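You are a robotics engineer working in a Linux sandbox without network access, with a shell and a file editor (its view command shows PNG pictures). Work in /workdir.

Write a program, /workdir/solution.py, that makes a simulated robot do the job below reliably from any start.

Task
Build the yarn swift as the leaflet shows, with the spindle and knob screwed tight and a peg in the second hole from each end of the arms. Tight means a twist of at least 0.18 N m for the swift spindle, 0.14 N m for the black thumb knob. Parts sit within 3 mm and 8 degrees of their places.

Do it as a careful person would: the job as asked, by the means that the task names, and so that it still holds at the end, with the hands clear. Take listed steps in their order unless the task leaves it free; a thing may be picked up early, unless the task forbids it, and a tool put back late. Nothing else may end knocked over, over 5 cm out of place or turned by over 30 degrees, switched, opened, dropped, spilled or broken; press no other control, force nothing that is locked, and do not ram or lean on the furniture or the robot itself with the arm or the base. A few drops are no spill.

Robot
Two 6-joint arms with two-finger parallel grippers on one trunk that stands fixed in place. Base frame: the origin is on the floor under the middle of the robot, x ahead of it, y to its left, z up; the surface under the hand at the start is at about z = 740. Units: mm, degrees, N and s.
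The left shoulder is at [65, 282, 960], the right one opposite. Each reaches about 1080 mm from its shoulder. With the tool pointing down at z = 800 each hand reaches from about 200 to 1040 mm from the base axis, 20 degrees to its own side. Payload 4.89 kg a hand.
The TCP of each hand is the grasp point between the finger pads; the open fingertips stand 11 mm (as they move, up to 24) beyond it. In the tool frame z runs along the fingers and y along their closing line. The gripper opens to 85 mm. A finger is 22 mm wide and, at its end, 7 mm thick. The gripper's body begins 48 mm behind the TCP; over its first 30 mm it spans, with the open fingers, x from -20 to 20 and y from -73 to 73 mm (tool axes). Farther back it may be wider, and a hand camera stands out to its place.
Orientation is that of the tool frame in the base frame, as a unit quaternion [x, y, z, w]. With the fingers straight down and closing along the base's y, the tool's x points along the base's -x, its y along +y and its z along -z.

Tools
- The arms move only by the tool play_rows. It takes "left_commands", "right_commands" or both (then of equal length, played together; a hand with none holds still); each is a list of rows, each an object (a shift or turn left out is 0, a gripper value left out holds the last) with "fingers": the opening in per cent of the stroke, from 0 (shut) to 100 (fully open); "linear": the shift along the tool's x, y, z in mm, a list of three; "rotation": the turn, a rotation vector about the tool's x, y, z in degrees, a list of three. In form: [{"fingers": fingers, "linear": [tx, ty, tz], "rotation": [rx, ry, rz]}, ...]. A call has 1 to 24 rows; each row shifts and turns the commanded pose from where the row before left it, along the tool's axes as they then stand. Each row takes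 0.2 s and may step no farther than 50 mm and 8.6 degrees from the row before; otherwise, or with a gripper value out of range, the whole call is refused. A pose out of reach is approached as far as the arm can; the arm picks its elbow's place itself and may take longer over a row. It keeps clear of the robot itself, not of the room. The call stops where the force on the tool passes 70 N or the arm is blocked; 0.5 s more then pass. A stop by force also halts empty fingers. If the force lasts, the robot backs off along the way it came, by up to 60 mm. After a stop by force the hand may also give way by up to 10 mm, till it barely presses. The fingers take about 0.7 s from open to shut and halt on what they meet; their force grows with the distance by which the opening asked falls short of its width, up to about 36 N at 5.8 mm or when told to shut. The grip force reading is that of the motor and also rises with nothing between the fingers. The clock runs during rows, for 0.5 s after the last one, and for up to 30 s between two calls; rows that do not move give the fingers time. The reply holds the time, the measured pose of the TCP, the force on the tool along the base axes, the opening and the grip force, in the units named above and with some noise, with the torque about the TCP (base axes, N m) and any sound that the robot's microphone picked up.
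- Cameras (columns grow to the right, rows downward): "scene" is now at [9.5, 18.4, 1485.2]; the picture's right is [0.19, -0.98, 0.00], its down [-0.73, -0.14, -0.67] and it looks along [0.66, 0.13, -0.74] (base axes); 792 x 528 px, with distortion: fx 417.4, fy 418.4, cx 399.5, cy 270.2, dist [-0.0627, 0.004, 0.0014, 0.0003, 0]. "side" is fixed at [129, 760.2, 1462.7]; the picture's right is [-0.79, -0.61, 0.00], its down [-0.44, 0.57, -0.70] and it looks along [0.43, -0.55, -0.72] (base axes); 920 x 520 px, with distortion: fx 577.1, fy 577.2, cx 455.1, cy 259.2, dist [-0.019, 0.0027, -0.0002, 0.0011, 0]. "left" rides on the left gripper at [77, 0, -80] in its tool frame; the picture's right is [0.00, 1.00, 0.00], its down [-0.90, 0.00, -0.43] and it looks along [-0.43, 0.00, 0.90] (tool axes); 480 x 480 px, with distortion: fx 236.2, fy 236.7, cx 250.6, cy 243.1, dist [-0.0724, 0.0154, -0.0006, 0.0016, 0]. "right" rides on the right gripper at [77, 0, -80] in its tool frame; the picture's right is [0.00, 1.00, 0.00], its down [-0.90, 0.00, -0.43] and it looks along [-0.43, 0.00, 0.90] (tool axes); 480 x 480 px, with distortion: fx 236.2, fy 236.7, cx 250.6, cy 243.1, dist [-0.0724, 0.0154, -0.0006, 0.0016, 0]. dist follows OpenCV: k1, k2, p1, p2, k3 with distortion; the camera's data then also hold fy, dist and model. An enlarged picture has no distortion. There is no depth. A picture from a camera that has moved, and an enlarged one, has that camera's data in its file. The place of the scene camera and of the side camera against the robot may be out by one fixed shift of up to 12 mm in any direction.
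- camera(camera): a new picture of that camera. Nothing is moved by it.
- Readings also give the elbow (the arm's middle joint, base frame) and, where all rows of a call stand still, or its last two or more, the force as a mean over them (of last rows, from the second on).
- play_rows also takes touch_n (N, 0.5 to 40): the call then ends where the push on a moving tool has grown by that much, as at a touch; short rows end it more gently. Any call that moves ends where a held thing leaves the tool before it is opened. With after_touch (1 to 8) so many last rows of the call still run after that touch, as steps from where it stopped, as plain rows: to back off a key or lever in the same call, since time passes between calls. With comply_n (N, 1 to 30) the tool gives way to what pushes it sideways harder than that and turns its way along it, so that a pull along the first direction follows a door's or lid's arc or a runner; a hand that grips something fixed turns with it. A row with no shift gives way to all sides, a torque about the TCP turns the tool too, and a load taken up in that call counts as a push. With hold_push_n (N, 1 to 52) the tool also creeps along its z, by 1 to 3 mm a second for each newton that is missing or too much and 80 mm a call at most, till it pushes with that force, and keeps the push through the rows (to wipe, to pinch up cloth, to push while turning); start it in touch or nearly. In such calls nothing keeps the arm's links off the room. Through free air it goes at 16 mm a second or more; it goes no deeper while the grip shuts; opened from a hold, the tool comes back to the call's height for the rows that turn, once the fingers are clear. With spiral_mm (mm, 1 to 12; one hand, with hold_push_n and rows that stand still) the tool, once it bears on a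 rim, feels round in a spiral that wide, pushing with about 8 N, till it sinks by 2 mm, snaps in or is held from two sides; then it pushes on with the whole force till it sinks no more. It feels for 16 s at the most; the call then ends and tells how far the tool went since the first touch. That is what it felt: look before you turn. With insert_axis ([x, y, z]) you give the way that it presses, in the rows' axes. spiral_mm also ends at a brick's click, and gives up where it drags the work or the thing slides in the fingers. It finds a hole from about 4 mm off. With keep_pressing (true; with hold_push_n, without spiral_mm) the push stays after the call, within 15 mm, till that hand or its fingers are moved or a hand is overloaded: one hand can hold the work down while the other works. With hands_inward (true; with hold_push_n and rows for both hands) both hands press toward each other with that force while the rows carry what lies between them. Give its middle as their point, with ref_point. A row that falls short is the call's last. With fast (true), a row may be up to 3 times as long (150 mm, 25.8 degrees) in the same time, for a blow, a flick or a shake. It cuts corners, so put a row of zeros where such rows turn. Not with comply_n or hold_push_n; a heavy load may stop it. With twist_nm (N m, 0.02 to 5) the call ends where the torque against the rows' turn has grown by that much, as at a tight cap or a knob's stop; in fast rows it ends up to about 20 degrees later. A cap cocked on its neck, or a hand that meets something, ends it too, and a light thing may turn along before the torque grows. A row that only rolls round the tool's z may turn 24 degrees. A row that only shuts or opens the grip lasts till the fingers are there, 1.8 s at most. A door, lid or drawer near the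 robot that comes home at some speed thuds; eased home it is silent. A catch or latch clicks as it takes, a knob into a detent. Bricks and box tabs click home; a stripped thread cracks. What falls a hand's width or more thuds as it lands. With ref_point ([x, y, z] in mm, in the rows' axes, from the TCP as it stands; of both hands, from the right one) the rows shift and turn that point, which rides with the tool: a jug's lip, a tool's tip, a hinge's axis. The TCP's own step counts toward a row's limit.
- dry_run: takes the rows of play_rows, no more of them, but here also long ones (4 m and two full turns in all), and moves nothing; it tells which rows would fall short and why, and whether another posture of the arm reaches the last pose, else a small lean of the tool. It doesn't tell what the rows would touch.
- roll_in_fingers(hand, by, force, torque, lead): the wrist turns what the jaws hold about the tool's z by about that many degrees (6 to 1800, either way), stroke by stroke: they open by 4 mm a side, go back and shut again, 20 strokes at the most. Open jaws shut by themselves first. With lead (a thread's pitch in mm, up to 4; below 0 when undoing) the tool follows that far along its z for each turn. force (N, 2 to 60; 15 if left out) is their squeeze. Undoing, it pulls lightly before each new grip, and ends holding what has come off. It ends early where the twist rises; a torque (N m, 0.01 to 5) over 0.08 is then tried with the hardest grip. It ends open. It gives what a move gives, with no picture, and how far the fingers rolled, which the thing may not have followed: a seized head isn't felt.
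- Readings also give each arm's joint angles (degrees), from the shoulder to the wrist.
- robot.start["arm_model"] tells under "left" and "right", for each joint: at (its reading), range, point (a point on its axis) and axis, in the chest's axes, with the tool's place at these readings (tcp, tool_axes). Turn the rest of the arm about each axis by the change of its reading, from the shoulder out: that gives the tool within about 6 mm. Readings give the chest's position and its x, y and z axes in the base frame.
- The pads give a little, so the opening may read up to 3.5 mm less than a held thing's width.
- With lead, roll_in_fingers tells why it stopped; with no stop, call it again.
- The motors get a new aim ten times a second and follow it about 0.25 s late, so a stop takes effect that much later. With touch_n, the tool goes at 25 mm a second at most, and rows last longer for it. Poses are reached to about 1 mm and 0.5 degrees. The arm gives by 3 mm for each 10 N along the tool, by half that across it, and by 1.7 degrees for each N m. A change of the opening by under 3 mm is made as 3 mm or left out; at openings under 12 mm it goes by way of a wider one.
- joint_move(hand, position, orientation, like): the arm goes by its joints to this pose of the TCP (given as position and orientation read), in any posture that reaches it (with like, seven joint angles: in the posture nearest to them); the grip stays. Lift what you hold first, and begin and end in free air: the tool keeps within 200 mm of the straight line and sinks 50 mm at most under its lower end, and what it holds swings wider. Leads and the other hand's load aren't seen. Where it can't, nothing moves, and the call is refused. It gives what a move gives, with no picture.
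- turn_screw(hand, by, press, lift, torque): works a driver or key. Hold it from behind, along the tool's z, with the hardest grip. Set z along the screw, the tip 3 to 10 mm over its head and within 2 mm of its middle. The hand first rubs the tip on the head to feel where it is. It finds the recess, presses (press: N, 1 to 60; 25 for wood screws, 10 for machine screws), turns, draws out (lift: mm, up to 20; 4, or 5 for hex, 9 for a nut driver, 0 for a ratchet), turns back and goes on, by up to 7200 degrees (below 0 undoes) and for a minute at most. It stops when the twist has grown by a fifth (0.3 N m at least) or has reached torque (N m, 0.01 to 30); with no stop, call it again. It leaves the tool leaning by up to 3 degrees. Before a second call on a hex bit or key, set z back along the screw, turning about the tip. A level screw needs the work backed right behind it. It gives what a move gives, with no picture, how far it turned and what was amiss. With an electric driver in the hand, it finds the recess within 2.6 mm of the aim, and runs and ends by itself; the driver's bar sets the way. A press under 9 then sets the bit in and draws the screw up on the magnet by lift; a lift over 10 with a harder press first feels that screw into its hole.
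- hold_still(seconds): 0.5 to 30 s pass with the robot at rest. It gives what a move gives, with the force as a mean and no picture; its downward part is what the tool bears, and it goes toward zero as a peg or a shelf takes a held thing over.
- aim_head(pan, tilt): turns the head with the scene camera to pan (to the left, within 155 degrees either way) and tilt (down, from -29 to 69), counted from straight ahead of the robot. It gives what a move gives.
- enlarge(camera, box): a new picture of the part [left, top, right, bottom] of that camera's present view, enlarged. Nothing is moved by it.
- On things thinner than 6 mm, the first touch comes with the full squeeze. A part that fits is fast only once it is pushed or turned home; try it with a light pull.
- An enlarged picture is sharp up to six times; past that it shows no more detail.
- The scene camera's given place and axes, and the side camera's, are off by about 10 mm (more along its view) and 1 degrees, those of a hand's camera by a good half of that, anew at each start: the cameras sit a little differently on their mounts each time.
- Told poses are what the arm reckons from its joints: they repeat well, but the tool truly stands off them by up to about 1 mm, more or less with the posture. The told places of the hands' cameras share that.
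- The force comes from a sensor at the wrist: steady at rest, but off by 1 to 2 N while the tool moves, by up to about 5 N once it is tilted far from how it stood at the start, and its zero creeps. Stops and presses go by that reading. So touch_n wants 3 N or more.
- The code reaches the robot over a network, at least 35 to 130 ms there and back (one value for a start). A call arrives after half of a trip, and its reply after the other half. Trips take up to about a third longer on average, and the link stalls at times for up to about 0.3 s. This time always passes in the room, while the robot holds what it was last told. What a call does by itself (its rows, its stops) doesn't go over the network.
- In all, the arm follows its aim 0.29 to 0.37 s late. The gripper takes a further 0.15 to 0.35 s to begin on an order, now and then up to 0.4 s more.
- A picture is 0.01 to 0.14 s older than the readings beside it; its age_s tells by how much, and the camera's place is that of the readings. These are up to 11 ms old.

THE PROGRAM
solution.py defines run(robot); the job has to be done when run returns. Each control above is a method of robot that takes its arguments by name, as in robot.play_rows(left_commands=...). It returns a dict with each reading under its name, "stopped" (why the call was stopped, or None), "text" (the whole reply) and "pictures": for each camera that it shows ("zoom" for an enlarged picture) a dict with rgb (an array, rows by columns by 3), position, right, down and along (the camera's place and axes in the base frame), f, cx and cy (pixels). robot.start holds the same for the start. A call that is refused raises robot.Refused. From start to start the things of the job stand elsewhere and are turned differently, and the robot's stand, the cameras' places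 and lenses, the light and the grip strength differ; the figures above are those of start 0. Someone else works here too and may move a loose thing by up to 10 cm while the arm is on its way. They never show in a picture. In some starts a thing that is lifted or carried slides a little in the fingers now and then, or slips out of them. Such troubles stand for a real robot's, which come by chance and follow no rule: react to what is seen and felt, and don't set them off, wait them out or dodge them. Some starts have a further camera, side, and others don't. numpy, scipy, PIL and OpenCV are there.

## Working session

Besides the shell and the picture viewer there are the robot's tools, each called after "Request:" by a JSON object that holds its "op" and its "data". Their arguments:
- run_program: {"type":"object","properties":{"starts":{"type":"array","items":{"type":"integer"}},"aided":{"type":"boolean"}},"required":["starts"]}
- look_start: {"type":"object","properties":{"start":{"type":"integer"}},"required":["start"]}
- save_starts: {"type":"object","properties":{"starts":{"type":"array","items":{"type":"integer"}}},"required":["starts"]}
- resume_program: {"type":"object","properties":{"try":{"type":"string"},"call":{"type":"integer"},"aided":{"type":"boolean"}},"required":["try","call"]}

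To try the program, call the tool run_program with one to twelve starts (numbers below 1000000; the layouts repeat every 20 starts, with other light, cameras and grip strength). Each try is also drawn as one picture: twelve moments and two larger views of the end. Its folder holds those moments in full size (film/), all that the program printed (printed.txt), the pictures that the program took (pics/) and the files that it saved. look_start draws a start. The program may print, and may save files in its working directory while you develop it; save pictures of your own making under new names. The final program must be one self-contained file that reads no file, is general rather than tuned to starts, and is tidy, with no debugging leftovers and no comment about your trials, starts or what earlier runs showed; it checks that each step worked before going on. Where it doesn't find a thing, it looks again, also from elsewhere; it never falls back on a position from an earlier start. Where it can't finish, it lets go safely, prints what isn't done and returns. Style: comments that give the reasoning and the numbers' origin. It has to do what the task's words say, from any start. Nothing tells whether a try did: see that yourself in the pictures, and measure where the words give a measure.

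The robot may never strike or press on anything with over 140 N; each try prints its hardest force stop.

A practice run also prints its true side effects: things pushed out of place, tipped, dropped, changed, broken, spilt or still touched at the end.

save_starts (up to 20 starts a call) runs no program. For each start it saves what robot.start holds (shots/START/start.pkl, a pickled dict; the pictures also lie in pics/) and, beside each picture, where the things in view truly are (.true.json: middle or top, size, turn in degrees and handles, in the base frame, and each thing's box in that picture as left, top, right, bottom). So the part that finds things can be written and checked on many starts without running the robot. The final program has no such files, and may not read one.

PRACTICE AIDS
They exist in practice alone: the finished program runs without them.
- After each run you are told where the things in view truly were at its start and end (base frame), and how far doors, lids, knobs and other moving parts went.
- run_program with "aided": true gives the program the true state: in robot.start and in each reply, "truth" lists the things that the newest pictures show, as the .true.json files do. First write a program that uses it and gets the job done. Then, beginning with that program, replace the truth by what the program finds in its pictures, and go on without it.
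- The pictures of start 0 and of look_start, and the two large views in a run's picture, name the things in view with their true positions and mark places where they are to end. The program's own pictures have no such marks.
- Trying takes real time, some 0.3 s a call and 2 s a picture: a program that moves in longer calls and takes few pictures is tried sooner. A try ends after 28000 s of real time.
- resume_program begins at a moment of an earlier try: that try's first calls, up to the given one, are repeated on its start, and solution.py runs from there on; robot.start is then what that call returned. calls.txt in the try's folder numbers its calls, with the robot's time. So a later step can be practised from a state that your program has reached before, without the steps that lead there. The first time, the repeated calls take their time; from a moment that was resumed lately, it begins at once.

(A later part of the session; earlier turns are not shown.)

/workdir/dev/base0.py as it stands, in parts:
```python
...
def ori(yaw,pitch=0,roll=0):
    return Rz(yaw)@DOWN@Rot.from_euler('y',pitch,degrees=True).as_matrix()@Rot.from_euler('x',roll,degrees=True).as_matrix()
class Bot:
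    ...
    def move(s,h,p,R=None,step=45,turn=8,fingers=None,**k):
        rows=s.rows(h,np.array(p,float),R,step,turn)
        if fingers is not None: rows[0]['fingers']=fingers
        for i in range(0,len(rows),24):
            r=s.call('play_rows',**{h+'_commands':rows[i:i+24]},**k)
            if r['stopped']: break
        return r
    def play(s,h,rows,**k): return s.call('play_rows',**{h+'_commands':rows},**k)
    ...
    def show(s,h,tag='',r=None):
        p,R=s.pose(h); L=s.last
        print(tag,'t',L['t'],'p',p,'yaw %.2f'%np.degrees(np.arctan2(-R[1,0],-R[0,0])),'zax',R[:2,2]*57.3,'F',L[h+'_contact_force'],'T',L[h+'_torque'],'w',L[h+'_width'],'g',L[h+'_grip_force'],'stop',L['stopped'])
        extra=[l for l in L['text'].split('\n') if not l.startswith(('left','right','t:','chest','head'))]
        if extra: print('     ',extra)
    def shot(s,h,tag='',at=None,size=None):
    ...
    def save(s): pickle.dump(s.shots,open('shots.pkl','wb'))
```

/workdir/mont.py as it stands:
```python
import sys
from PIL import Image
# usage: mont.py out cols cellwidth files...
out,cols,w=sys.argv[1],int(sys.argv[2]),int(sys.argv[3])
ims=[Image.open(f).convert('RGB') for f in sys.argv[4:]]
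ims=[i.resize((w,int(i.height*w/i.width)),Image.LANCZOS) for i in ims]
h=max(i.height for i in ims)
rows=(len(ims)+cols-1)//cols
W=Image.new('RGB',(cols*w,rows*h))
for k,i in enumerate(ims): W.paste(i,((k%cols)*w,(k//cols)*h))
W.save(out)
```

Request:
{"op": "run_program", "data": {"starts": [4], "aided": true}}

```text
start 4: the program ran to its end; ended at 40 s after 49 calls; force stops 0; side effects: none; picture: runs/003_start4/film.png
truly, at the start (base frame, mm): notched swift foot middle [577.0, 71.0, 752.0], turned -180.0 degrees; swift cross foot middle [508.0, 221.0, 758.0], turned -15.0 degrees; wooden spacer middle [471.0, -400.0, 757.0], turned 170.0 degrees; nylon bearing ring middle [390.0, -301.0, 750.0], turned 23.0 degrees; brass washer middle [517.0, -267.0, 750.0], turned 63.0 degrees; pale swift arm middle [549.0, 375.0, 755.0], turned -15.0 degrees; dark swift arm middle [529.0, 298.0, 755.0], turned -15.0 degrees; yarn peg middle [651.0, -277.0, 800.0], turned -99.0 degrees; yarn peg middle [639.0, -351.0, 800.0], turned -99.0 degrees; yarn peg middle [626.0, -425.0, 800.0], turned -99.0 degrees; yarn peg middle [547.0, -412.0, 800.0], turned -99.0 degrees; swift spindle middle [572.0, -264.0, 801.0], turned -99.0 degrees; black thumb knob middle [389.0, -401.0, 756.0], turned -137.0 degrees; parts board middle [525.0, -332.0, 754.0], turned -99.0 degrees; leaflet middle [865.0, 72.0, 873.0], turned -83.0 degrees; parts board middle [529.0, 298.0, 743.0], turned -105.0 degrees
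truly, at the end (base frame, mm): notched swift foot middle [577.0, 71.0, 752.0], turned -180.0 degrees; swift cross foot middle [508.0, 221.0, 758.0], turned -15.0 degrees; wooden spacer middle [471.0, -400.0, 757.0], turned 170.0 degrees; nylon bearing ring middle [390.0, -301.0, 750.0], turned 23.0 degrees; brass washer middle [517.0, -267.0, 750.0], turned 63.0 degrees; pale swift arm middle [549.0, 375.0, 755.0], turned -15.0 degrees; dark swift arm middle [529.0, 298.0, 755.0], turned -15.0 degrees; yarn peg middle [651.0, -277.0, 800.0], turned -99.0 degrees; yarn peg middle [639.0, -351.0, 800.0], turned -99.0 degrees; yarn peg middle [626.0, -425.0, 800.0], turned -99.0 degrees; yarn peg middle [547.0, -412.0, 800.0], turned -99.0 degrees; swift spindle middle [572.0, -264.0, 801.0], turned -99.0 degrees; black thumb knob middle [389.0, -401.0, 756.0], turned -137.0 degrees; parts board middle [529.0, 298.0, 743.0], turned -105.0 degrees; parts board middle [525.0, -332.0, 754.0], turned -99.0 degrees; leaflet middle [865.0, 72.0, 873.0], turned -83.0 degrees
2.0], 'yaw': 170.0, 'tilt': 0, 'foot_top_z': [746.0, 768.0]}, {'name': 'nylon bearing ring', 'centre': [390.0, -301.0, 750.0], 'size': [42.0, 42.0, 9.0], 'yaw': 23.0, 'tilt': 0, 'foot_top_z': [746.0, 755.0]}, {'name': 'br
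zero t 1.6 p [ 489.8 -344.5 1039.5] yaw -0.00 zax [0.11 0.  ] F [-0.3, 0.1, 0.1] T [-0.01, -0.03, 0.0] w 85.3 g 0.1 stop None
zero t 2.5 p [ 489.8 -344.5 1039.5] yaw -0.00 zax [0.11 0.  ] F [-0.2, 0.3, -0.1] T [-0.04, -0.02, 0.0] w 85.3 g 0.0 stop None
zero t 3.4 p [ 489.8 -344.5 1039.5] yaw -0.00 zax [0.11 0.  ] F [-0.2, 0.1, 0.0] T [-0.01, -0.03, 0.0] w 85.3 g 0.0 stop None
0.3 t 4.3 p [ 489.8 -344.5 1039.5] yaw -0.00 zax [0.11 0.  ] F [0.1, 0.1, 0.1] T [-0.01, 0.02, 0.0] w 85.3 g 0.1 stop None
0.3 t 5.2 p [ 489.8 -344.5 1039.5] yaw -0.00 zax [0.11 0.  ] F [-0.2, 0.1, 0.1] T [-0.01, -0.01, 0.0] w 85.3 g 0.1 stop None
0.3 t 6.1 p [ 488.5 -344.8 1039.7] yaw -0.00 zax [0.11 0.  ] F [-0.1, 0.3, -0.3] T [-0.04, -0.01, -0.02] w 85.3 g 0.0 stop None
0.3 t 7.0 p [ 488.5 -344.8 1039.7] yaw -0.00 zax [0.11 0.  ] F [-0.1, 0.3, -0.3] T [-0.04, -0.01, -0.01] w 85.3 g 0.1 stop None
 t 8.9 p [559.1 300.2 999.9] yaw -0.00 zax [ 0.   -0.23] F [0.0, -0.5, 0.6] T [0.06, -0.04, 0.01] w 85.3 g 0.1 stop None
 t 9.8 p [ 560.5  299.6 1000. ] yaw -0.00 zax [0. 0.] F [-0.6, -0.8, 0.4] T [0.1, -0.11, 0.02] w 85.3 g 0.0 stop None
 t 10.7 p [ 560.4  299.6 1000. ] yaw -0.00 zax [0. 0.] F [-0.4, -0.9, 0.6] T [0.11, -0.07, 0.02] w 85.3 g 0.2 stop None
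 t 13.4 p [539.6 300.8 879.6] yaw 75.21 zax [0.2 0.3] F [-0.1, -0.3, 0.0] T [0.04, -0.02, 0.03] w 85.3 g 0.0 stop None
spindle t 19.0 p [ 508.8 -264.   900.4] yaw 0.22 zax [32.88  0.18] F [-0.4, -1.6, 1.2] T [0.2, 0.06, 0.1] w 85.3 g 0.0 stop None
peg t 22.9 p [ 484.1 -411.4  900.3] yaw -0.13 zax [32.79 -0.03] F [-0.2, -2.2, 1.0] T [0.3, 0.08, 0.16] w 85.3 g 0.0 stop None
washer t 27.0 p [ 496.4 -266.6  879.9] yaw -0.00 zax [0.   0.46] F [-0.2, 0.0, 0.8] T [0.01, -0.03, 0.02] w 85.3 g 0.1 stop None
spacer t 30.8 p [ 450.7 -400.   886.9] yaw -0.00 zax [-0.46 -0.11] F [-0.2, -0.3, -0.1] T [0.04, -0.04, 0.02] w 85.3 g 0.0 stop None
ring t 34.6 p [ 369.  -300.8  820.2] yaw 0.00 zax [-0.23  0.46] F [-0.4, 0.5, 0.1] T [-0.06, -0.06, 0.01] w 85.3 g 0.1 stop None
knob t 38.7 p [ 368.6 -401.8  826.4] yaw -0.00 zax [-0.11  0.  ] F [-0.4, -0.4, 0.3] T [0.05, -0.06, 0.01] w 85.3 g 0.0 stop None
['stopped', 'text', 'taken', 'truth', 'pictures'] ['stopped', 'text', '2.06 times; it has an f, cx and cy of its own', 'truth', 'pictures']
```

```bash
cd /workdir; ls runs/003_start4 runs/003_start4/pics | grep -v json | tr '\n' ' '; P=runs/003_start4/pics; python3 mont.py /tmp/a.png 5 400 $(ls $P/*.png | grep -v 000_)
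```

```text
runs/003_start4: calls.txt film film.png pics printed.txt shots.pkl solution.py  runs/003_start4/pics: 000_left.png 000_right.png 000_scene.png 000_side.png 013_left.png 015_left.png 016_zoom.png 021_right.png 022_zoom.png 023_zoom.png 024_zoom.png 029_right.png 030_zoom.png 031_zoom.png 032_zoom.png 037_right.png 038_zoom.png 042_right.png 043_zoom.png 048_right.png 049_zoom.png 054_right.png 055_zoom.png 
```

View /tmp/a.png

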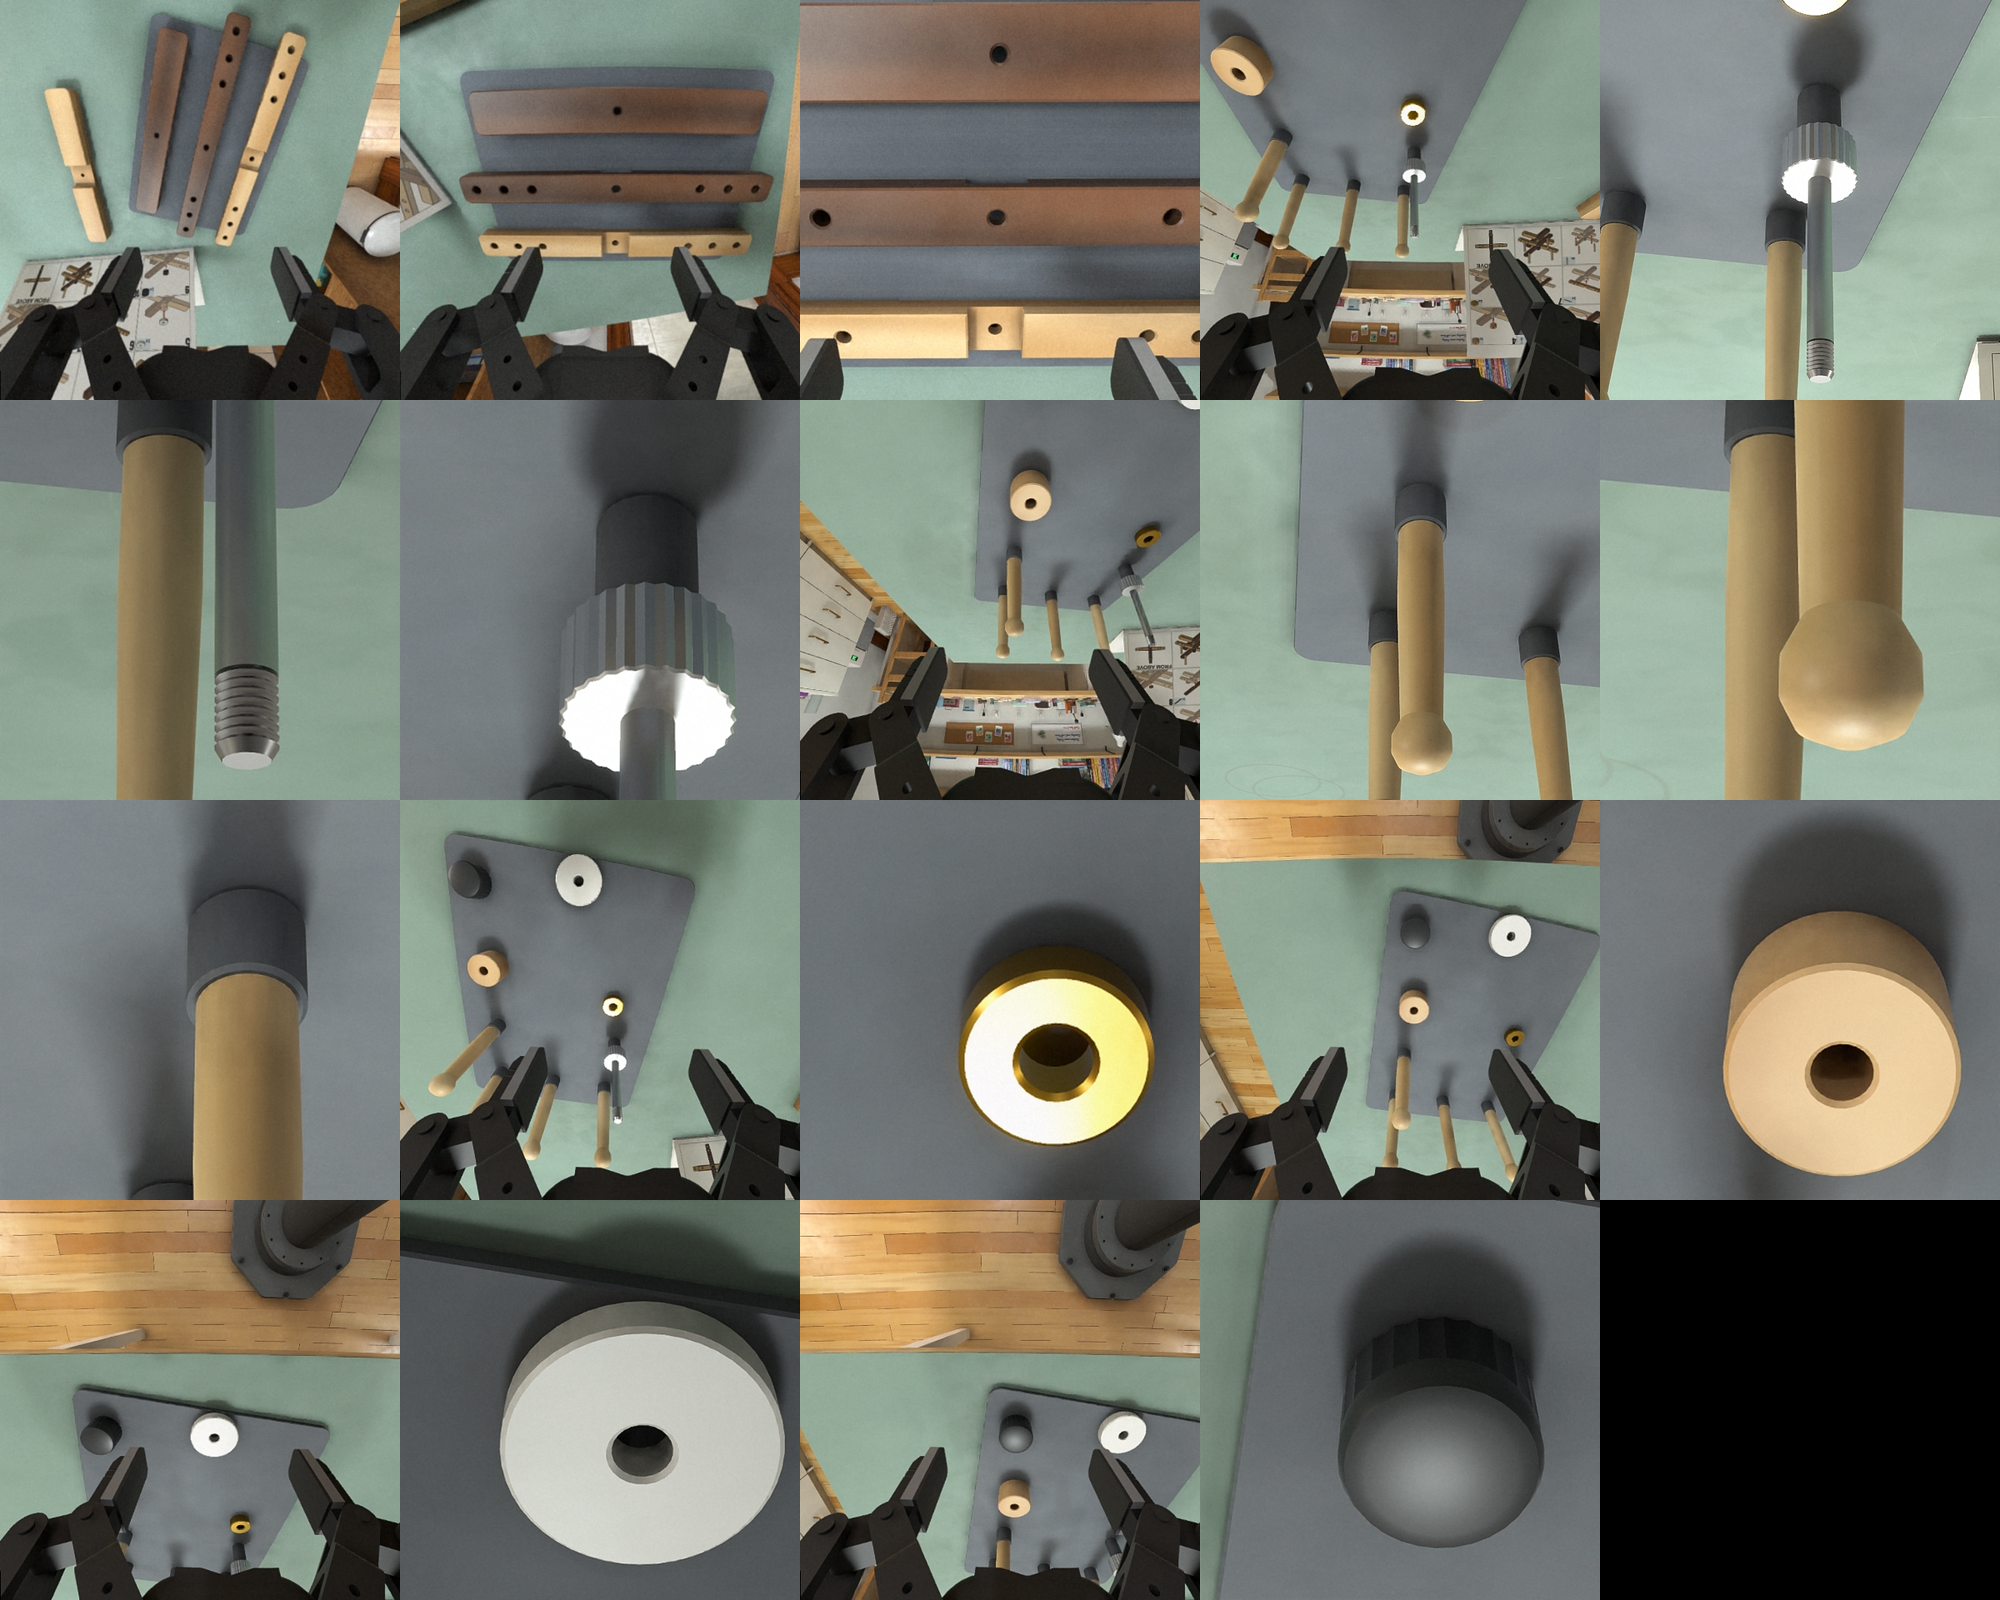

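```bash
cd /workdir; cat > /tmp/t.py <<'E'
import pickle,numpy as np
from scipy.spatial.transform import Rotation as Rot
np.set_printoptions(precision=3,suppress=True,linewidth=160)
def rel(p,q,pic):
    R=Rot.from_quat(q).as_matrix(); A=np.c_[pic['right'],pic['down'],pic['along']]
    return R.T@(pic['position']-np.array(p)), Rot.from_matrix(R.T@A).as_euler('zyx',degrees=True)
for s in pickle.load(open('runs/003_start4/shots.pkl','rb')):
    print(s['h'],s['tag'],*rel(s['p'],s['q'],s['pic']),s['pic']['f'],s['pic'].get('fy'),s['pic']['cx'],s['pic']['cy'],s['pic']['rgb'].shape,s['pic']['age_s'])
for k in range(8):
    d=pickle.load(open(f'shots/{k}/start.pkl','rb'))
    for h in ('left','right'):
        p=d['pictures'][h]
        print(k,h,*rel(d[h+'_position'],d[h+'_orientation'],p),p['f'],p['fy'],p['cx'],p['cy'],p['dist'],p['rgb'].shape)
    p=d['pictures']['scene']; print('   scene',p['position'],p['f'],p['rgb'].shape)
E
python3 /tmp/t.py
```

```text
left bars [ 77.8  -0.7 -80.4] [ 90.05  -25.373  -0.034] 236.2 236.7 250.6 243.1 (480, 480, 3) 0.019
left bars [ 77.808  -0.982 -80.365] [ 90.095 -25.572  -0.105] 236.2 236.7 250.6 243.1 (480, 480, 3) 0.015
left bars [ 77.807  -0.982 -80.465] [ 90.113 -25.574  -0.089] 487.4 None 217.8 294.6 (480, 480, 3) 0.031
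right spindle [ 76.622  -0.105 -80.072] [ 90.104 -25.335  -0.078] 236.2 236.7 250.6 243.1 (480, 480, 3) 0.047
right spindle [ 76.623  -0.205 -80.073] [ 90.104 -25.329  -0.078] 762.3 None 242.5 319.7 (480, 480, 3) 0.021
right spindle [ 76.705  -0.204 -80.13 ] [ 90.104 -25.335  -0.078] 1794.7 None 244.8 114.6 (480, 480, 3) 0.038
right spindle [ 76.647  -0.204 -80.212] [ 90.106 -25.337  -0.078] 1781.8 None 248.6 623.7 (480, 480, 3) 0.041
right peg [ 77.101  -0.395 -80.154] [ 90.216 -25.397   0.068] 236.2 236.7 250.6 243.1 (480, 480, 3) 0.019
right peg [ 77.183  -0.395 -80.211] [ 90.223 -25.399   0.074] 757.2 None 244.1 319.2 (480, 480, 3) 0.036
right peg [ 77.208  -0.396 -80.35 ] [ 90.223 -25.404   0.074] 1792.1 None 248.6 111.0 (480, 480, 3) 0.029
right peg [ 77.208  -0.296 -80.35 ] [ 90.219 -25.412   0.079] 1753.8 None 248.5 613.9 (480, 480, 3) 0.046
right washer [ 76.9    -0.458 -80.306] [ 90.069 -25.415  -0.023] 236.2 236.7 250.6 243.1 (480, 480, 3) 0.028
right washer [ 76.8    -0.458 -80.206] [ 90.066 -25.417  -0.024] 2218.3 None 260.2 264.1 (480, 480, 3) 0.044
right spacer [ 76.946  -0.461 -80.386] [ 90.058 -25.33   -0.069] 236.2 236.7 250.6 243.1 (480, 480, 3) 0.045
right spacer [ 76.946  -0.461 -80.386] [ 90.059 -25.345  -0.066] 1854.2 None 240.6 252.5 (480, 480, 3) 0.029
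right ring [ 77.022  -0.156 -80.296] [ 90.05  -25.454  -0.066] 236.2 236.7 250.6 243.1 (480, 480, 3) 0.042
right ring [ 77.121  -0.257 -80.197] [ 90.053 -25.471  -0.068] 1403.8 None 250.1 48.6 (480, 480, 3) 0.046
right knob [ 76.96    0.1   -80.046] [ 90.098 -25.419   0.009] 236.2 236.7 250.6 243.1 (480, 480, 3) 0.035
right knob [ 77.06    0.2   -79.946] [ 90.087 -25.455   0.017] 1403.8 None 238.0 54.6 (480, 480, 3) 0.028
0 left [ 77.703  -0.589 -80.3  ] [ 90.112 -25.333   0.017] 236.2 236.7 250.6 243.1 [-0.072  0.015 -0.001  0.002  0.   ] (480, 480, 3)
0 right [ 76.74   -0.246 -80.354] [ 90.111 -25.366   0.022] 236.2 236.7 250.6 243.1 [-0.072  0.015 -0.001  0.002  0.   ] (480, 480, 3)
   scene [   9.5   18.4 1485.2] 417.4 (528, 792, 3)
1 left [ 77.099  -0.713 -79.299] [ 89.874 -25.507   0.057] 236.2 236.7 250.6 243.1 [-0.072  0.015 -0.001  0.002  0.   ] (480, 480, 3)
1 right [ 76.939  -0.6   -80.654] [ 89.881 -25.436   0.03 ] 236.2 236.7 250.6 243.1 [-0.072  0.015 -0.001  0.002  0.   ] (480, 480, 3)
   scene [   5.7    9.2 1478.6] 403.1 (528, 792, 3)
2 left [ 77.6  -0.6 -80.1] [ 90.068 -25.507  -0.017] 236.2 236.7 250.6 243.1 [-0.072  0.015 -0.001  0.002  0.   ] (480, 480, 3)
2 right [ 77.1    -0.146 -80.5  ] [ 90.1   -25.512  -0.051] 236.2 236.7 250.6 243.1 [-0.072  0.015 -0.001  0.002  0.   ] (480, 480, 3)
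   scene [   5.4   20.  1480.3] 451.6 (528, 792, 3)
3 left [ 77.6  -0.8 -80.2] [ 90.013 -25.607   0.084] 236.2 236.7 250.6 243.1 [-0.072  0.015 -0.001  0.002  0.   ] (480, 480, 3)
3 right [ 76.8  -0.1 -80.6] [ 90.013 -25.594   0.081] 236.2 236.7 250.6 243.1 [-0.072  0.015 -0.001  0.002  0.   ] (480, 480, 3)
   scene [   1.    24.6 1476.5] 443.1 (528, 792, 3)
4 left [ 77.9  -1.1 -80.4] [ 90.049 -25.371  -0.049] 236.2 236.7 250.6 243.1 [-0.072  0.015 -0.001  0.002  0.   ] (480, 480, 3)
4 right [ 77.039  -0.5   -80.554] [ 90.046 -25.354  -0.038] 236.2 236.7 250.6 243.1 [-0.072  0.015 -0.001  0.002  0.   ] (480, 480, 3)
   scene [   2.5    6.3 1474.6] 418.1 (528, 792, 3)
5 left [ 77.84   -0.64  -80.257] [ 90.126 -25.518   0.128] 236.2 236.7 250.6 243.1 [-0.072  0.015 -0.001  0.002  0.   ] (480, 480, 3)
5 right [ 76.839  -0.554 -80.254] [ 90.024 -25.51    0.031] 236.2 236.7 250.6 243.1 [-0.072  0.015 -0.001  0.002  0.   ] (480, 480, 3)
   scene [   6.5   11.3 1479.9] 397.6 (528, 792, 3)
6 left [ 77.959  -1.056 -80.244] [ 89.97  -25.462  -0.117] 236.2 236.7 250.6 243.1 [-0.072  0.015 -0.001  0.002  0.   ] (480, 480, 3)
6 right [ 77.1  -0.2 -80.3] [ 90.038 -25.443  -0.031] 236.2 236.7 250.6 243.1 [-0.072  0.015 -0.001  0.002  0.   ] (480, 480, 3)
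   scene [   4.4    8.  1476.9] 384.5 (528, 792, 3)
7 left [ 77.7  -0.8 -80.5] [ 89.845 -25.481  -0.007] 236.2 236.7 250.6 243.1 [-0.072  0.015 -0.001  0.002  0.   ] (480, 480, 3)
7 right [ 77.2  -0.5 -80.5] [ 89.865 -25.443  -0.039] 236.2 236.7 250.6 243.1 [-0.072  0.015 -0.001  0.002  0.   ] (480, 480, 3)
   scene [   4.7    3.7 1476.9] 439.2 (528, 792, 3)
```

```bash
cd /workdir/dev && cat > e2.py <<'E'
def run(robot):
    b=Bot(robot)
    hole=np.array([577,71,752.])
    home={'left':[450,350,1050],'right':[450,-350,1050]}
    for h in home: b.move(h,home[h],ori(0))
    for h in ('left','right'):
        for yaw,pitch,off,z in [(0,0,(60,0),130),(0,0,(-10,0),200),(0,0,(100,80),110),(0,0,(100,-80),110),(0,0,(40,0),70),
                                (50,0,(40,0),120),(100,0,(40,0),120),(130,0,(40,0),120),(-50,0,(40,0),120),(-100,0,(40,0),120),(-130,0,(40,0),120),
                                (0,20,(40,0),130),(0,-25,(40,0),130),(0,0,(60,0),130)]:
            R=ori(yaw,pitch); p=hole-R@np.array([off[0],off[1],z])
            b.move(h,p,R)
            if b.last['stopped']: b.show(h)
            b.shot(h,'cal',hole,60)
            b.shots[-1]['j']=b.last[h+'_joint angles']
        b.shot(h,'full')
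        for f in (100,60,45,30,0):
            b.move(h,[480,-40,785],ori(0),fingers=f)
            b.play(h,[{}]*3)
            b.move(h,[480,-40,740],ori(0),step=2,touch_n=4); b.show(h,'touch')
            b.play(h,[{}]*3); b.show(h,'   still')
        b.move(h,[480,-40,900],ori(0),fingers=100)
        b.move(h,home[h],ori(0))
    b.save()
E
cat base0.py e2.py > ../solution.py
```

```text
(no output)
```

Request:
{"op": "run_program", "data": {"starts": [4]}}

```text
start 4: the program ran to its end; ended at 216 s after 123 calls; force stops 0; side effects: none; picture: runs/004_start4/film.png
truly, at the start (base frame, mm): notched swift foot middle [577.0, 71.0, 752.0], turned -180.0 degrees; swift cross foot middle [508.0, 221.0, 758.0], turned -15.0 degrees; wooden spacer middle [471.0, -400.0, 757.0], turned 170.0 degrees; nylon bearing ring middle [390.0, -301.0, 750.0], turned 23.0 degrees; brass washer middle [517.0, -267.0, 750.0], turned 63.0 degrees; pale swift arm middle [549.0, 375.0, 755.0], turned -15.0 degrees; dark swift arm middle [529.0, 298.0, 755.0], turned -15.0 degrees; yarn peg middle [651.0, -277.0, 800.0], turned -99.0 degrees; yarn peg middle [639.0, -351.0, 800.0], turned -99.0 degrees; yarn peg middle [626.0, -425.0, 800.0], turned -99.0 degrees; yarn peg middle [547.0, -412.0, 800.0], turned -99.0 degrees; swift spindle middle [572.0, -264.0, 801.0], turned -99.0 degrees; black thumb knob middle [389.0, -401.0, 756.0], turned -137.0 degrees; parts board middle [525.0, -332.0, 754.0], turned -99.0 degrees; leaflet middle [865.0, 72.0, 873.0], turned -83.0 degrees; parts board middle [529.0, 298.0, 743.0], turned -105.0 degrees
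truly, at the end (base frame, mm): notched swift foot middle [577.0, 71.0, 752.0], turned -180.0 degrees; swift cross foot middle [508.0, 221.0, 758.0], turned -15.0 degrees; wooden spacer middle [471.0, -400.0, 757.0], turned 170.0 degrees; nylon bearing ring middle [390.0, -301.0, 750.0], turned 23.0 degrees; brass washer middle [517.0, -267.0, 750.0], turned 63.0 degrees; pale swift arm middle [549.0, 375.0, 755.0], turned -15.0 degrees; dark swift arm middle [529.0, 298.0, 755.0], turned -15.0 degrees; yarn peg middle [651.0, -277.0, 800.0], turned -99.0 degrees; yarn peg middle [639.0, -351.0, 800.0], turned -99.0 degrees; yarn peg middle [626.0, -425.0, 800.0], turned -99.0 degrees; yarn peg middle [547.0, -412.0, 800.0], turned -99.0 degrees; swift spindle middle [572.0, -264.0, 801.0], turned -99.0 degrees; black thumb knob middle [389.0, -401.0, 756.0], turned -137.0 degrees; parts board middle [529.0, 298.0, 743.0], turned -105.0 degrees
anged by as much as was asked; the commanded pose now lies on the row's line, as far along as the tool got"]
   still t 60.4 p [480.2 -40.  763.7] yaw -0.00 zax [-0.11  0.  ] F [-0.5, 0.0, 1.0] T [-0.01, -0.07, 0.02] w 25.2 g 0.0 stop None
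touch t 66.4 p [479.9 -39.8 764.1] yaw -0.00 zax [-0.11  0.  ] F [-0.3, -0.4, 0.9] T [0.03, -0.04, 0.03] w 0.0 g 26.6 stop stopped in row 13 (left hand): the force on the tool changed by as much as was asked; the commanded pose now lies on the row's line, as far along as the tool got
      ["stopped in row 13 (left hand): the force on the tool changed by as much as was asked; the commanded pose now lies on the row's line, as far along as the tool got"]
   still t 67.7 p [479.9 -39.8 764.1] yaw -0.00 zax [-0.11  0.  ] F [-0.4, -0.3, 0.4] T [0.05, -0.04, 0.03] w 0.0 g 27.3 stop None
touch t 122.7 p [432.8 167.7 797. ] yaw -131.55 zax [  6.85 -20.63] F [-0.9, -1.1, 0.1] T [0.16, -0.11, 0.06] w 85.3 g 0.1 stop None
   still t 124.2 p [432.8 167.7 796.9] yaw -131.55 zax [  6.85 -20.63] F [-0.7, -0.9, 0.1] T [0.13, -0.08, 0.04] w 85.3 g 0.1 stop None
touch t 144.0 p [330.5 173.2 771.4] yaw -121.57 zax [ 13.92 -27.22] F [-0.5, -1.4, 0.6] T [0.23, -0.02, 0.07] w 51.2 g 0.0 stop None
   still t 145.5 p [330.5 173.2 771.4] yaw -121.57 zax [ 13.92 -27.22] F [-0.4, -1.2, 0.7] T [0.21, -0.01, 0.05] w 51.2 g 0.1 stop None
touch t 150.6 p [326.3 173.6 772. ] yaw -121.00 zax [ 14.31 -27.12] F [-2.3, -1.9, 3.3] T [0.25, -0.03, 0.11] w 38.4 g 0.9 stop stopped in row 3 (right hand): the force on the tool changed by as much as was asked; the commanded pose now lies on the row's line, as far along as the tool got
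      ["stopped in row 3 (right hand): the force on the tool changed by as much as was asked; the commanded pose now lies on the row's line, as far along as the tool got"]
   still t 151.9 p [326.1 173.1 771.8] yaw -121.17 zax [ 14.3  -27.36] F [-1.6, -0.8, 2.5] T [0.28, -0.04, 0.1] w 38.4 g 0.3 stop None
touch t 176.8 p [290.4 147.  769.9] yaw -117.63 zax [ 18.48 -29.66] F [-1.0, -1.6, 0.6] T [0.25, -0.06, 0.14] w 25.2 g 0.1 stop None
   still t 178.0 p [290.3 147.  769.9] yaw -117.63 zax [ 18.48 -29.66] F [-1.2, -1.7, 0.5] T [0.28, -0.07, 0.15] w 25.2 g 0.3 stop None
touch t 212.1 p [290.4 147.  769.9] yaw -117.63 zax [ 18.48 -29.66] F [-1.1, -1.3, 0.7] T [0.23, -0.07, 0.12] w 0.0 g 27.4 stop None
   still t 213.3 p [290.4 147.  769.9] yaw -117.63 zax [ 18.48 -29.66] F [-0.9, -1.3, 0.7] T [0.24, -0.04, 0.1] w 0.0 g 26.9 stop None
```

```bash
cd /workdir; R=$(ls -d runs/* | tail -1); cut -c1-170 $R/printed.txt; python3 mont.py /tmp/a.png 8 200 $(ls $R/pics/*.png | grep -v 000_)
```

```text
touch t 36.6 p [479.9 -39.8 750.9] yaw -0.00 zax [-0.11  0.  ] F [-0.8, -0.8, 0.8] T [0.11, -0.12, 0.03] w 85.3 g 0.4 stop stopped in row 19 (left hand): the force on the
      ["stopped in row 19 (left hand): the force on the tool changed by as much as was asked; the commanded pose now lies on the row's line, as far along as the tool got"
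   still t 37.9 p [479.9 -39.9 750.9] yaw -0.00 zax [-0.11 -0.11] F [-0.5, -0.7, 0.6] T [0.09, -0.07, 0.04] w 85.3 g 0.1 stop None
touch t 44.3 p [479.5 -39.6 760.7] yaw -0.00 zax [0.34 0.  ] F [-0.1, -0.5, 1.0] T [0.03, 0.0, 0.03] w 51.2 g 0.0 stop stopped in row 15 (left hand): the force on the too
      ["stopped in row 15 (left hand): the force on the tool changed by as much as was asked; the commanded pose now lies on the row's line, as far along as the tool got"
   still t 45.6 p [479.5 -39.6 760.7] yaw -0.00 zax [0.34 0.  ] F [-0.1, -0.3, 0.5] T [0.03, 0.0, 0.03] w 51.2 g 0.1 stop None
touch t 51.8 p [480.1 -39.9 762.5] yaw -0.00 zax [-0.11  0.  ] F [-0.4, -0.1, 1.5] T [0.0, -0.07, 0.0] w 38.4 g 0.0 stop stopped in row 14 (left hand): the force on the t
      ["stopped in row 14 (left hand): the force on the tool changed by as much as was asked; the commanded pose now lies on the row's line, as far along as the tool got"
   still t 53.1 p [480.1 -39.9 762.6] yaw -0.00 zax [-0.11  0.  ] F [-0.5, -0.2, 1.0] T [0.02, -0.04, 0.01] w 38.4 g 0.1 stop None
touch t 59.1 p [480.2 -40.  763.7] yaw -0.00 zax [-0.11  0.  ] F [-0.6, 0.0, 1.5] T [0.0, -0.1, 0.01] w 25.2 g 0.0 stop stopped in row 13 (left hand): the force on the to
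      ["stopped in row 13 (left hand): the force on the tool changed by as much as was asked; the commanded pose now lies on the row's line, as far along as the tool got"
   still t 60.4 p [480.2 -40.  763.7] yaw -0.00 zax [-0.11  0.  ] F [-0.5, 0.0, 1.0] T [-0.01, -0.07, 0.02] w 25.2 g 0.0 stop None
touch t 66.4 p [479.9 -39.8 764.1] yaw -0.00 zax [-0.11  0.  ] F [-0.3, -0.4, 0.9] T [0.03, -0.04, 0.03] w 0.0 g 26.6 stop stopped in row 13 (left hand): the force on the
      ["stopped in row 13 (left hand): the force on the tool changed by as much as was asked; the commanded pose now lies on the row's line, as far along as the tool got"
   still t 67.7 p [479.9 -39.8 764.1] yaw -0.00 zax [-0.11  0.  ] F [-0.4, -0.3, 0.4] T [0.05, -0.04, 0.03] w 0.0 g 27.3 stop None
touch t 122.7 p [432.8 167.7 797. ] yaw -131.55 zax [  6.85 -20.63] F [-0.9, -1.1, 0.1] T [0.16, -0.11, 0.06] w 85.3 g 0.1 stop None
   still t 124.2 p [432.8 167.7 796.9] yaw -131.55 zax [  6.85 -20.63] F [-0.7, -0.9, 0.1] T [0.13, -0.08, 0.04] w 85.3 g 0.1 stop None
touch t 144.0 p [330.5 173.2 771.4] yaw -121.57 zax [ 13.92 -27.22] F [-0.5, -1.4, 0.6] T [0.23, -0.02, 0.07] w 51.2 g 0.0 stop None
   still t 145.5 p [330.5 173.2 771.4] yaw -121.57 zax [ 13.92 -27.22] F [-0.4, -1.2, 0.7] T [0.21, -0.01, 0.05] w 51.2 g 0.1 stop None
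touch t 150.6 p [326.3 173.6 772. ] yaw -121.00 zax [ 14.31 -27.12] F [-2.3, -1.9, 3.3] T [0.25, -0.03, 0.11] w 38.4 g 0.9 stop stopped in row 3 (right hand): the force o
      ["stopped in row 3 (right hand): the force on the tool changed by as much as was asked; the commanded pose now lies on the row's line, as far along as the tool got"
   still t 151.9 p [326.1 173.1 771.8] yaw -121.17 zax [ 14.3  -27.36] F [-1.6, -0.8, 2.5] T [0.28, -0.04, 0.1] w 38.4 g 0.3 stop None
touch t 176.8 p [290.4 147.  769.9] yaw -117.63 zax [ 18.48 -29.66] F [-1.0, -1.6, 0.6] T [0.25, -0.06, 0.14] w 25.2 g 0.1 stop None
   still t 178.0 p [290.3 147.  769.9] yaw -117.63 zax [ 18.48 -29.66] F [-1.2, -1.7, 0.5] T [0.28, -0.07, 0.15] w 25.2 g 0.3 stop None
touch t 212.1 p [290.4 147.  769.9] yaw -117.63 zax [ 18.48 -29.66] F [-1.1, -1.3, 0.7] T [0.23, -0.07, 0.12] w 0.0 g 27.4 stop None
   still t 213.3 p [290.4 147.  769.9] yaw -117.63 zax [ 18.48 -29.66] F [-0.9, -1.3, 0.7] T [0.24, -0.04, 0.1] w 0.0 g 26.9 stop None
```

View /tmp/a.png

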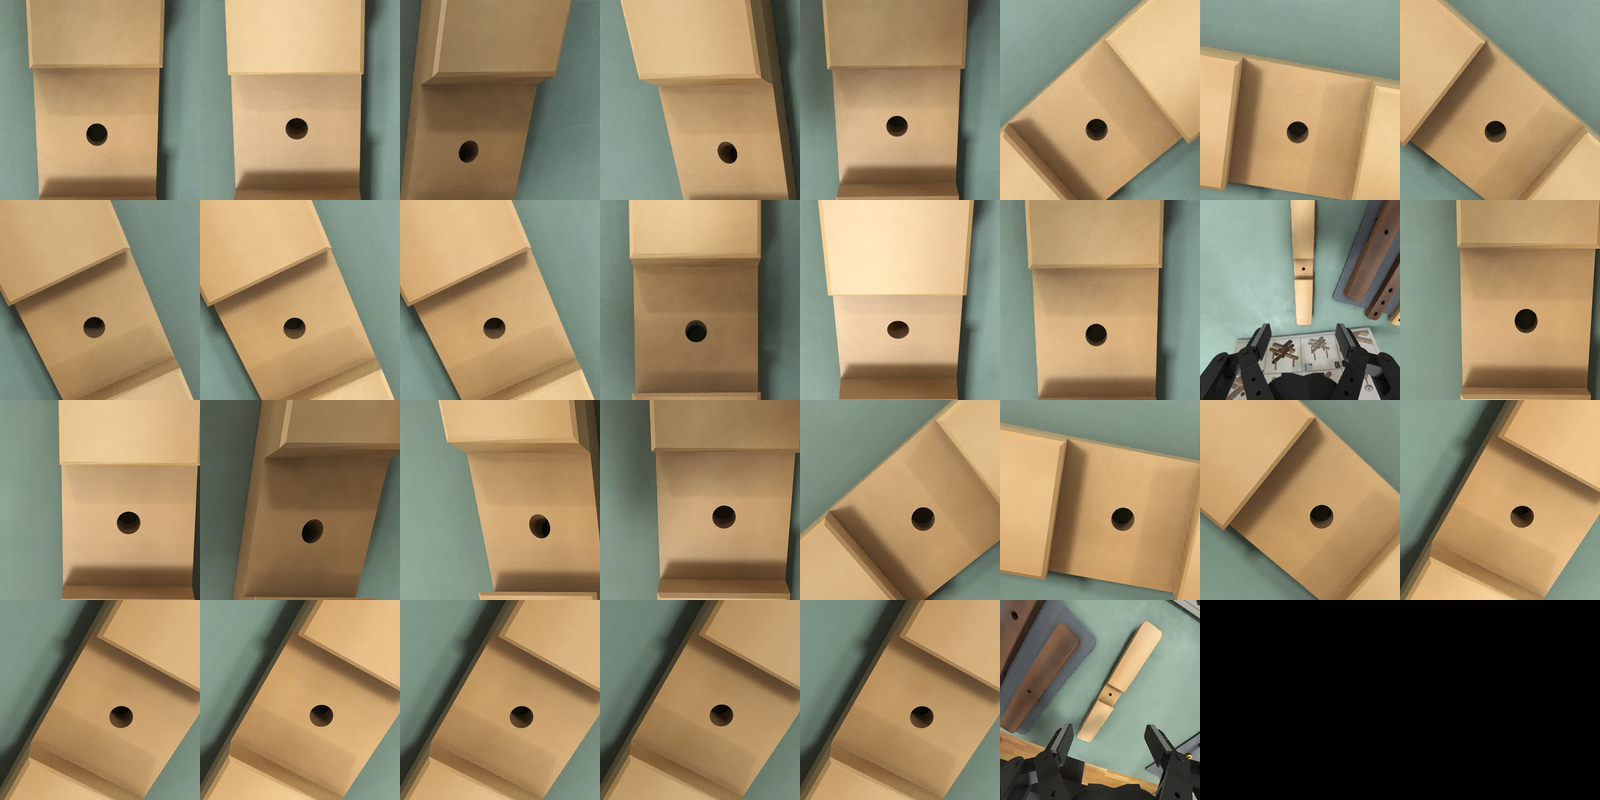

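```bash
cd /workdir; cat > /tmp/t.py <<'E'
import pickle,numpy as np,cv2
from scipy.spatial.transform import Rotation as Rot
from scipy.optimize import least_squares
np.set_printoptions(precision=2,suppress=True,linewidth=160)
S=[s for s in pickle.load(open('runs/004_start4/shots.pkl','rb')) if s['tag']=='cal']
for s in S:
    g=cv2.GaussianBlur(s['pic']['rgb'][...,0].astype(np.float32),(0,0),1)
    m=cv2.GaussianBlur(g,(0,0),10)[120:400,150:380]
    y,x=np.unravel_index(m.argmin(),m.shape); x+=150;y+=120
    a=np.linspace(0,2*np.pi,72,endpoint=False); r=np.arange(12,42,.25)
    for it in range(2):
        X=(x+np.outer(np.cos(a),r)).astype(np.float32);Y=(y+np.outer(np.sin(a),r)).astype(np.float32)
        P=cv2.remap(g,X,Y,cv2.INTER_LINEAR); k=cv2.GaussianBlur(np.gradient(P,axis=1),(9,1),2).argmax(1)
        pts=np.c_[X[np.arange(72),k],Y[np.arange(72),k]]
        (x,y),ax,_=cv2.fitEllipse(pts)
    s['uv']=np.array([x,y]); s['ax']=ax
for h in ('left','right'):
  for mode in ('cam','tool'):
   for fixz in (0,1):
    V=[s for s in S if s['h']==h]
    def cam(s,x):
        p=s['pic']
        if mode=='cam': A=np.c_[p['right'],p['down'],p['along']]; C=p['position']
        else:
            R=Rot.from_quat(s['q']).as_matrix(); A=R@np.array([[0,1,0],[-.9033,0,-.429],[-.429,0,.9033]]).T; C=s['p']+R@[77,0,-80]
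        return A@Rot.from_rotvec(x[3:6],degrees=True).as_matrix(), C+A@x[:3]
    def res(x):
        o=[]
        for s in V:
            A,C=cam(s,x); q=A.T@(x[6:9]-C); p=s['pic']
            o.append((q[:2]/q[2]-(s['uv']-[p['cx'],p['cy']])/p['f'])*q[2])
        return np.r_[np.ravel(o),x[:3]/40,x[3:6]/4,(x[8]-752)*fixz*10]
    r=least_squares(res,np.r_[np.zeros(6),577,71,752.])
    print(h,mode,r.x,'rms %.3f'%np.sqrt(np.mean(r.fun[:2*len(V)]**2)))
    if not fixz and mode=='cam':
        print(r.fun[:2*len(V)].reshape(-1,2).T)
        print('dia',np.array([max(s['ax'])/s['pic']['f']*(cam(s,r.x)[0].T@(r.x[6:9]-cam(s,r.x)[1]))[2] for s in V]))
for s in S: print(s['h'],s['j'])
E
python3 /tmp/t.py
```

```text
left cam [  2.78  -4.61 -11.4    0.18   0.03  -0.1  576.41  71.33 751.78] rms 0.108
[[ 0.04 -0.12  0.05  0.03 -0.06 -0.06  0.15 -0.09  0.05 -0.09 -0.03 -0.14  0.12  0.14]
 [-0.11  0.01 -0.04  0.16 -0.01  0.09 -0.12 -0.26  0.21  0.03  0.03  0.08  0.06 -0.14]]
dia [7.36 7.04 8.38 8.46 7.04 7.07 7.08 7.07 7.07 7.08 7.09 7.18 7.04 7.37]
left cam [  2.77  -4.52 -11.6    0.18   0.03  -0.1  576.41  71.33 752.  ] rms 0.110
left tool [  1.43  -4.88 -11.27   0.19   0.05   0.18 576.82  71.08 751.86] rms 0.127
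left tool [  1.42  -4.82 -11.4    0.19   0.05   0.18 576.82  71.08 752.  ] rms 0.128
right cam [ -5.79  -0.1   -3.23   0.69   0.03  -0.84 576.97  71.74 757.39] rms 0.123
[[ 0.01 -0.15  0.16  0.01 -0.11 -0.2   0.05  0.24  0.11  0.05  0.03 -0.2   0.   -0.01]
 [ 0.1  -0.04 -0.08  0.1  -0.15  0.12  0.08  0.1   0.14  0.08 -0.06 -0.17 -0.26  0.04]]
dia [7.46 7.06 8.62 8.57 7.09 7.17 7.15 7.18 7.09 7.1  7.1  7.1  7.1  7.1 ]
right cam [ -5.82  -2.44   1.68   0.69   0.03  -0.83 576.97  71.74 752.  ] rms 0.127
right tool [ -5.51   1.56  -4.38   0.87  -0.14  -0.85 577.38  71.49 759.02] rms 0.110
right tool [ -5.53  -1.47   2.02   0.87  -0.15  -0.84 577.39  71.47 752.  ] rms 0.120
left [19.7, 31.7, 0.0, 88.5, 120.0, 90.1, 19.8]
left [21.9, 19.9, 0.0, 95.3, 115.2, 90.0, 22.0]
left [24.6, 42.5, 0.0, 72.9, 115.2, 90.0, 24.6]
left [12.0, 32.9, 0.0, 90.2, 123.3, 89.7, 12.0]
left [20.4, 34.3, 0.0, 95.0, 129.4, 90.1, 20.4]
left [18.0, 27.0, 0.0, 97.9, 125.0, 89.9, 68.1]
left [18.3, 23.3, 0.0, 103.7, 127.0, 90.0, 118.3]
left [19.7, 22.1, 0.0, 105.7, 127.9, 90.0, 149.8]
left [20.1, 23.5, 0.0, 103.6, 126.8, 89.9, 175.3]
left [20.0, 23.4, 0.0, 103.7, 126.9, 89.9, 175.2]
left [20.1, 23.4, 0.0, 103.7, 126.9, 89.9, 175.2]
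left [16.9, 44.0, 0.0, 67.6, 92.4, 84.2, 16.1]
left [26.5, 21.1, 0.0, 116.7, 160.8, 100.5, 24.5]
left [19.8, 31.8, 0.0, 88.4, 119.9, 90.2, 19.7]
right [30.3, 42.0, 0.0, 71.0, 112.9, 90.1, 30.2]
right [33.1, 31.5, 0.0, 77.6, 109.3, 90.1, 33.1]
right [23.2, 41.0, 0.0, 75.8, 116.6, 89.9, 23.1]
right [33.5, 55.6, 0.0, 48.5, 104.0, 89.9, 33.5]
right [31.1, 43.9, 0.0, 77.3, 121.5, 90.2, 31.1]
right [33.6, 42.1, 0.0, 72.2, 113.9, 89.9, -16.3]
right [35.6, 39.7, 0.0, 76.6, 116.4, 89.9, -64.3]
right [36.0, 37.3, 0.0, 80.8, 118.2, 89.9, -94.4]
right [33.3, 37.1, 0.0, 80.9, 117.7, 90.3, -175.3]
right [33.3, 37.1, 0.0, 80.9, 117.7, 90.3, -175.2]
right [33.4, 36.9, 0.0, 81.5, 118.4, 90.5, -175.5]
right [33.5, 37.0, 0.0, 81.3, 118.2, 90.5, -175.4]
right [33.6, 36.9, 0.0, 81.3, 118.2, 90.5, -175.3]
right [33.7, 37.1, 0.0, 81.0, 117.8, 90.9, -175.1]
```

```bash
cd /workdir; cat > dev/geo.py <<'E'
import pickle,numpy as np,cv2
from scipy.spatial.transform import Rotation as Rot
np.set_printoptions(precision=2,suppress=True,linewidth=160)
MT={'left':[2.77,-4.52,-11.6,.18,.03,-.1],'right':[-5.82,-2.44,1.68,.69,.03,-.83]}
def proj(s,P):
    p=s['pic']; x=np.array(MT[s['h']]); A=np.c_[p['right'],p['down'],p['along']]
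    C=p['position']+A@x[:3]; A=A@Rot.from_rotvec(x[3:],degrees=True).as_matrix()
    q=(P-C)@A; a,b=q[...,0]/q[...,2],q[...,1]/q[...,2]
    if 'dist' in p:
        k1,k2,p1,p2,_=p['dist']; r=a*a+b*b; k=1+k1*r+k2*r*r
        a,b=a*k+2*p1*a*b+p2*(r+2*a*a),b*k+p1*(r+2*b*b)+2*p2*a*b
    return np.stack([a*p['f']+p['cx'],b*p.get('fy',p['f'])+p['cy']],-1)
def ortho(s,c,ex,ey,w,h,res,grid=5):
    u=np.arange(-w,w+1e-6,res);v=np.arange(-h,h+1e-6,res)
    P=np.array(c,float)+u[None,:,None]*np.array(ex)+v[:,None,None]*np.array(ey)
    uv=proj(s,P).astype(np.float32); im=cv2.remap(s['pic']['rgb'],uv[...,0],uv[...,1],cv2.INTER_CUBIC).copy()
    for g in np.arange(-(w//grid)*grid,w+1,grid):
        x=int(round((g+w)/res)); cv2.line(im,(x,0),(x,8),(255,0,0)); cv2.putText(im,'%d'%g,(x-8,20),0,.35,(255,0,0)); im[::6,min(x,im.shape[1]-1)]=(255,0,0)
    for g in np.arange(-(h//grid)*grid,h+1,grid):
        y=int(round((g+h)/res)); cv2.putText(im,'%d'%-g,(2,y+4),0,.35,(0,0,255)); im[min(y,im.shape[0]-1),::6]=(0,0,255)
    return im
def save(f,ims,axis=1):
    n=max(i.shape[1-axis] for i in ims)
    ims=[np.pad(i,[(0,n-i.shape[0]) if axis==1 else (0,0),(0,n-i.shape[1]) if axis==0 else (0,0),(0,0)]) for i in ims]
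    cv2.imwrite(f,np.concatenate(ims,axis)[...,::-1])
E
cat > /tmp/t.py <<'E'
import sys; sys.path.insert(0,'dev')
from geo import *
A=pickle.load(open('runs/003_start4/shots.pkl','rb')); B=pickle.load(open('runs/004_start4/shots.pkl','rb'))
X,Y,Z=np.eye(3)
e=np.array([np.cos(np.radians(-15)),np.sin(np.radians(-15)),0]); n=np.cross(Z,e)
save('/tmp/a.png',[ortho(A[1],[529,298,764],e,-n,190,105,.22,10),ortho(A[2],[529,298,764],e,-n,100,20,.116,5)],0)
save('/tmp/b.png',[ortho(A[4],[572,-264,800],Y,-Z,16,60,.14),ortho(A[8],[547,-412,800],Y,-Z,16,60,.14),
   np.concatenate([ortho(B[6],[576.4,71.3,764],X,-Y,26,26,.12),ortho(A[12],[517,-267,755],X,-Y,26,26,.12)]),
   np.concatenate([ortho(A[14],[471,-400,768],X,-Y,26,26,.12),ortho(A[16],[390,-301,755],X,-Y,26,26,.12)]),ortho(A[18],[389,-401,766],X,-Y,22,26,.12)])
E
python3 /tmp/t.py
```

```text
(no output)
```

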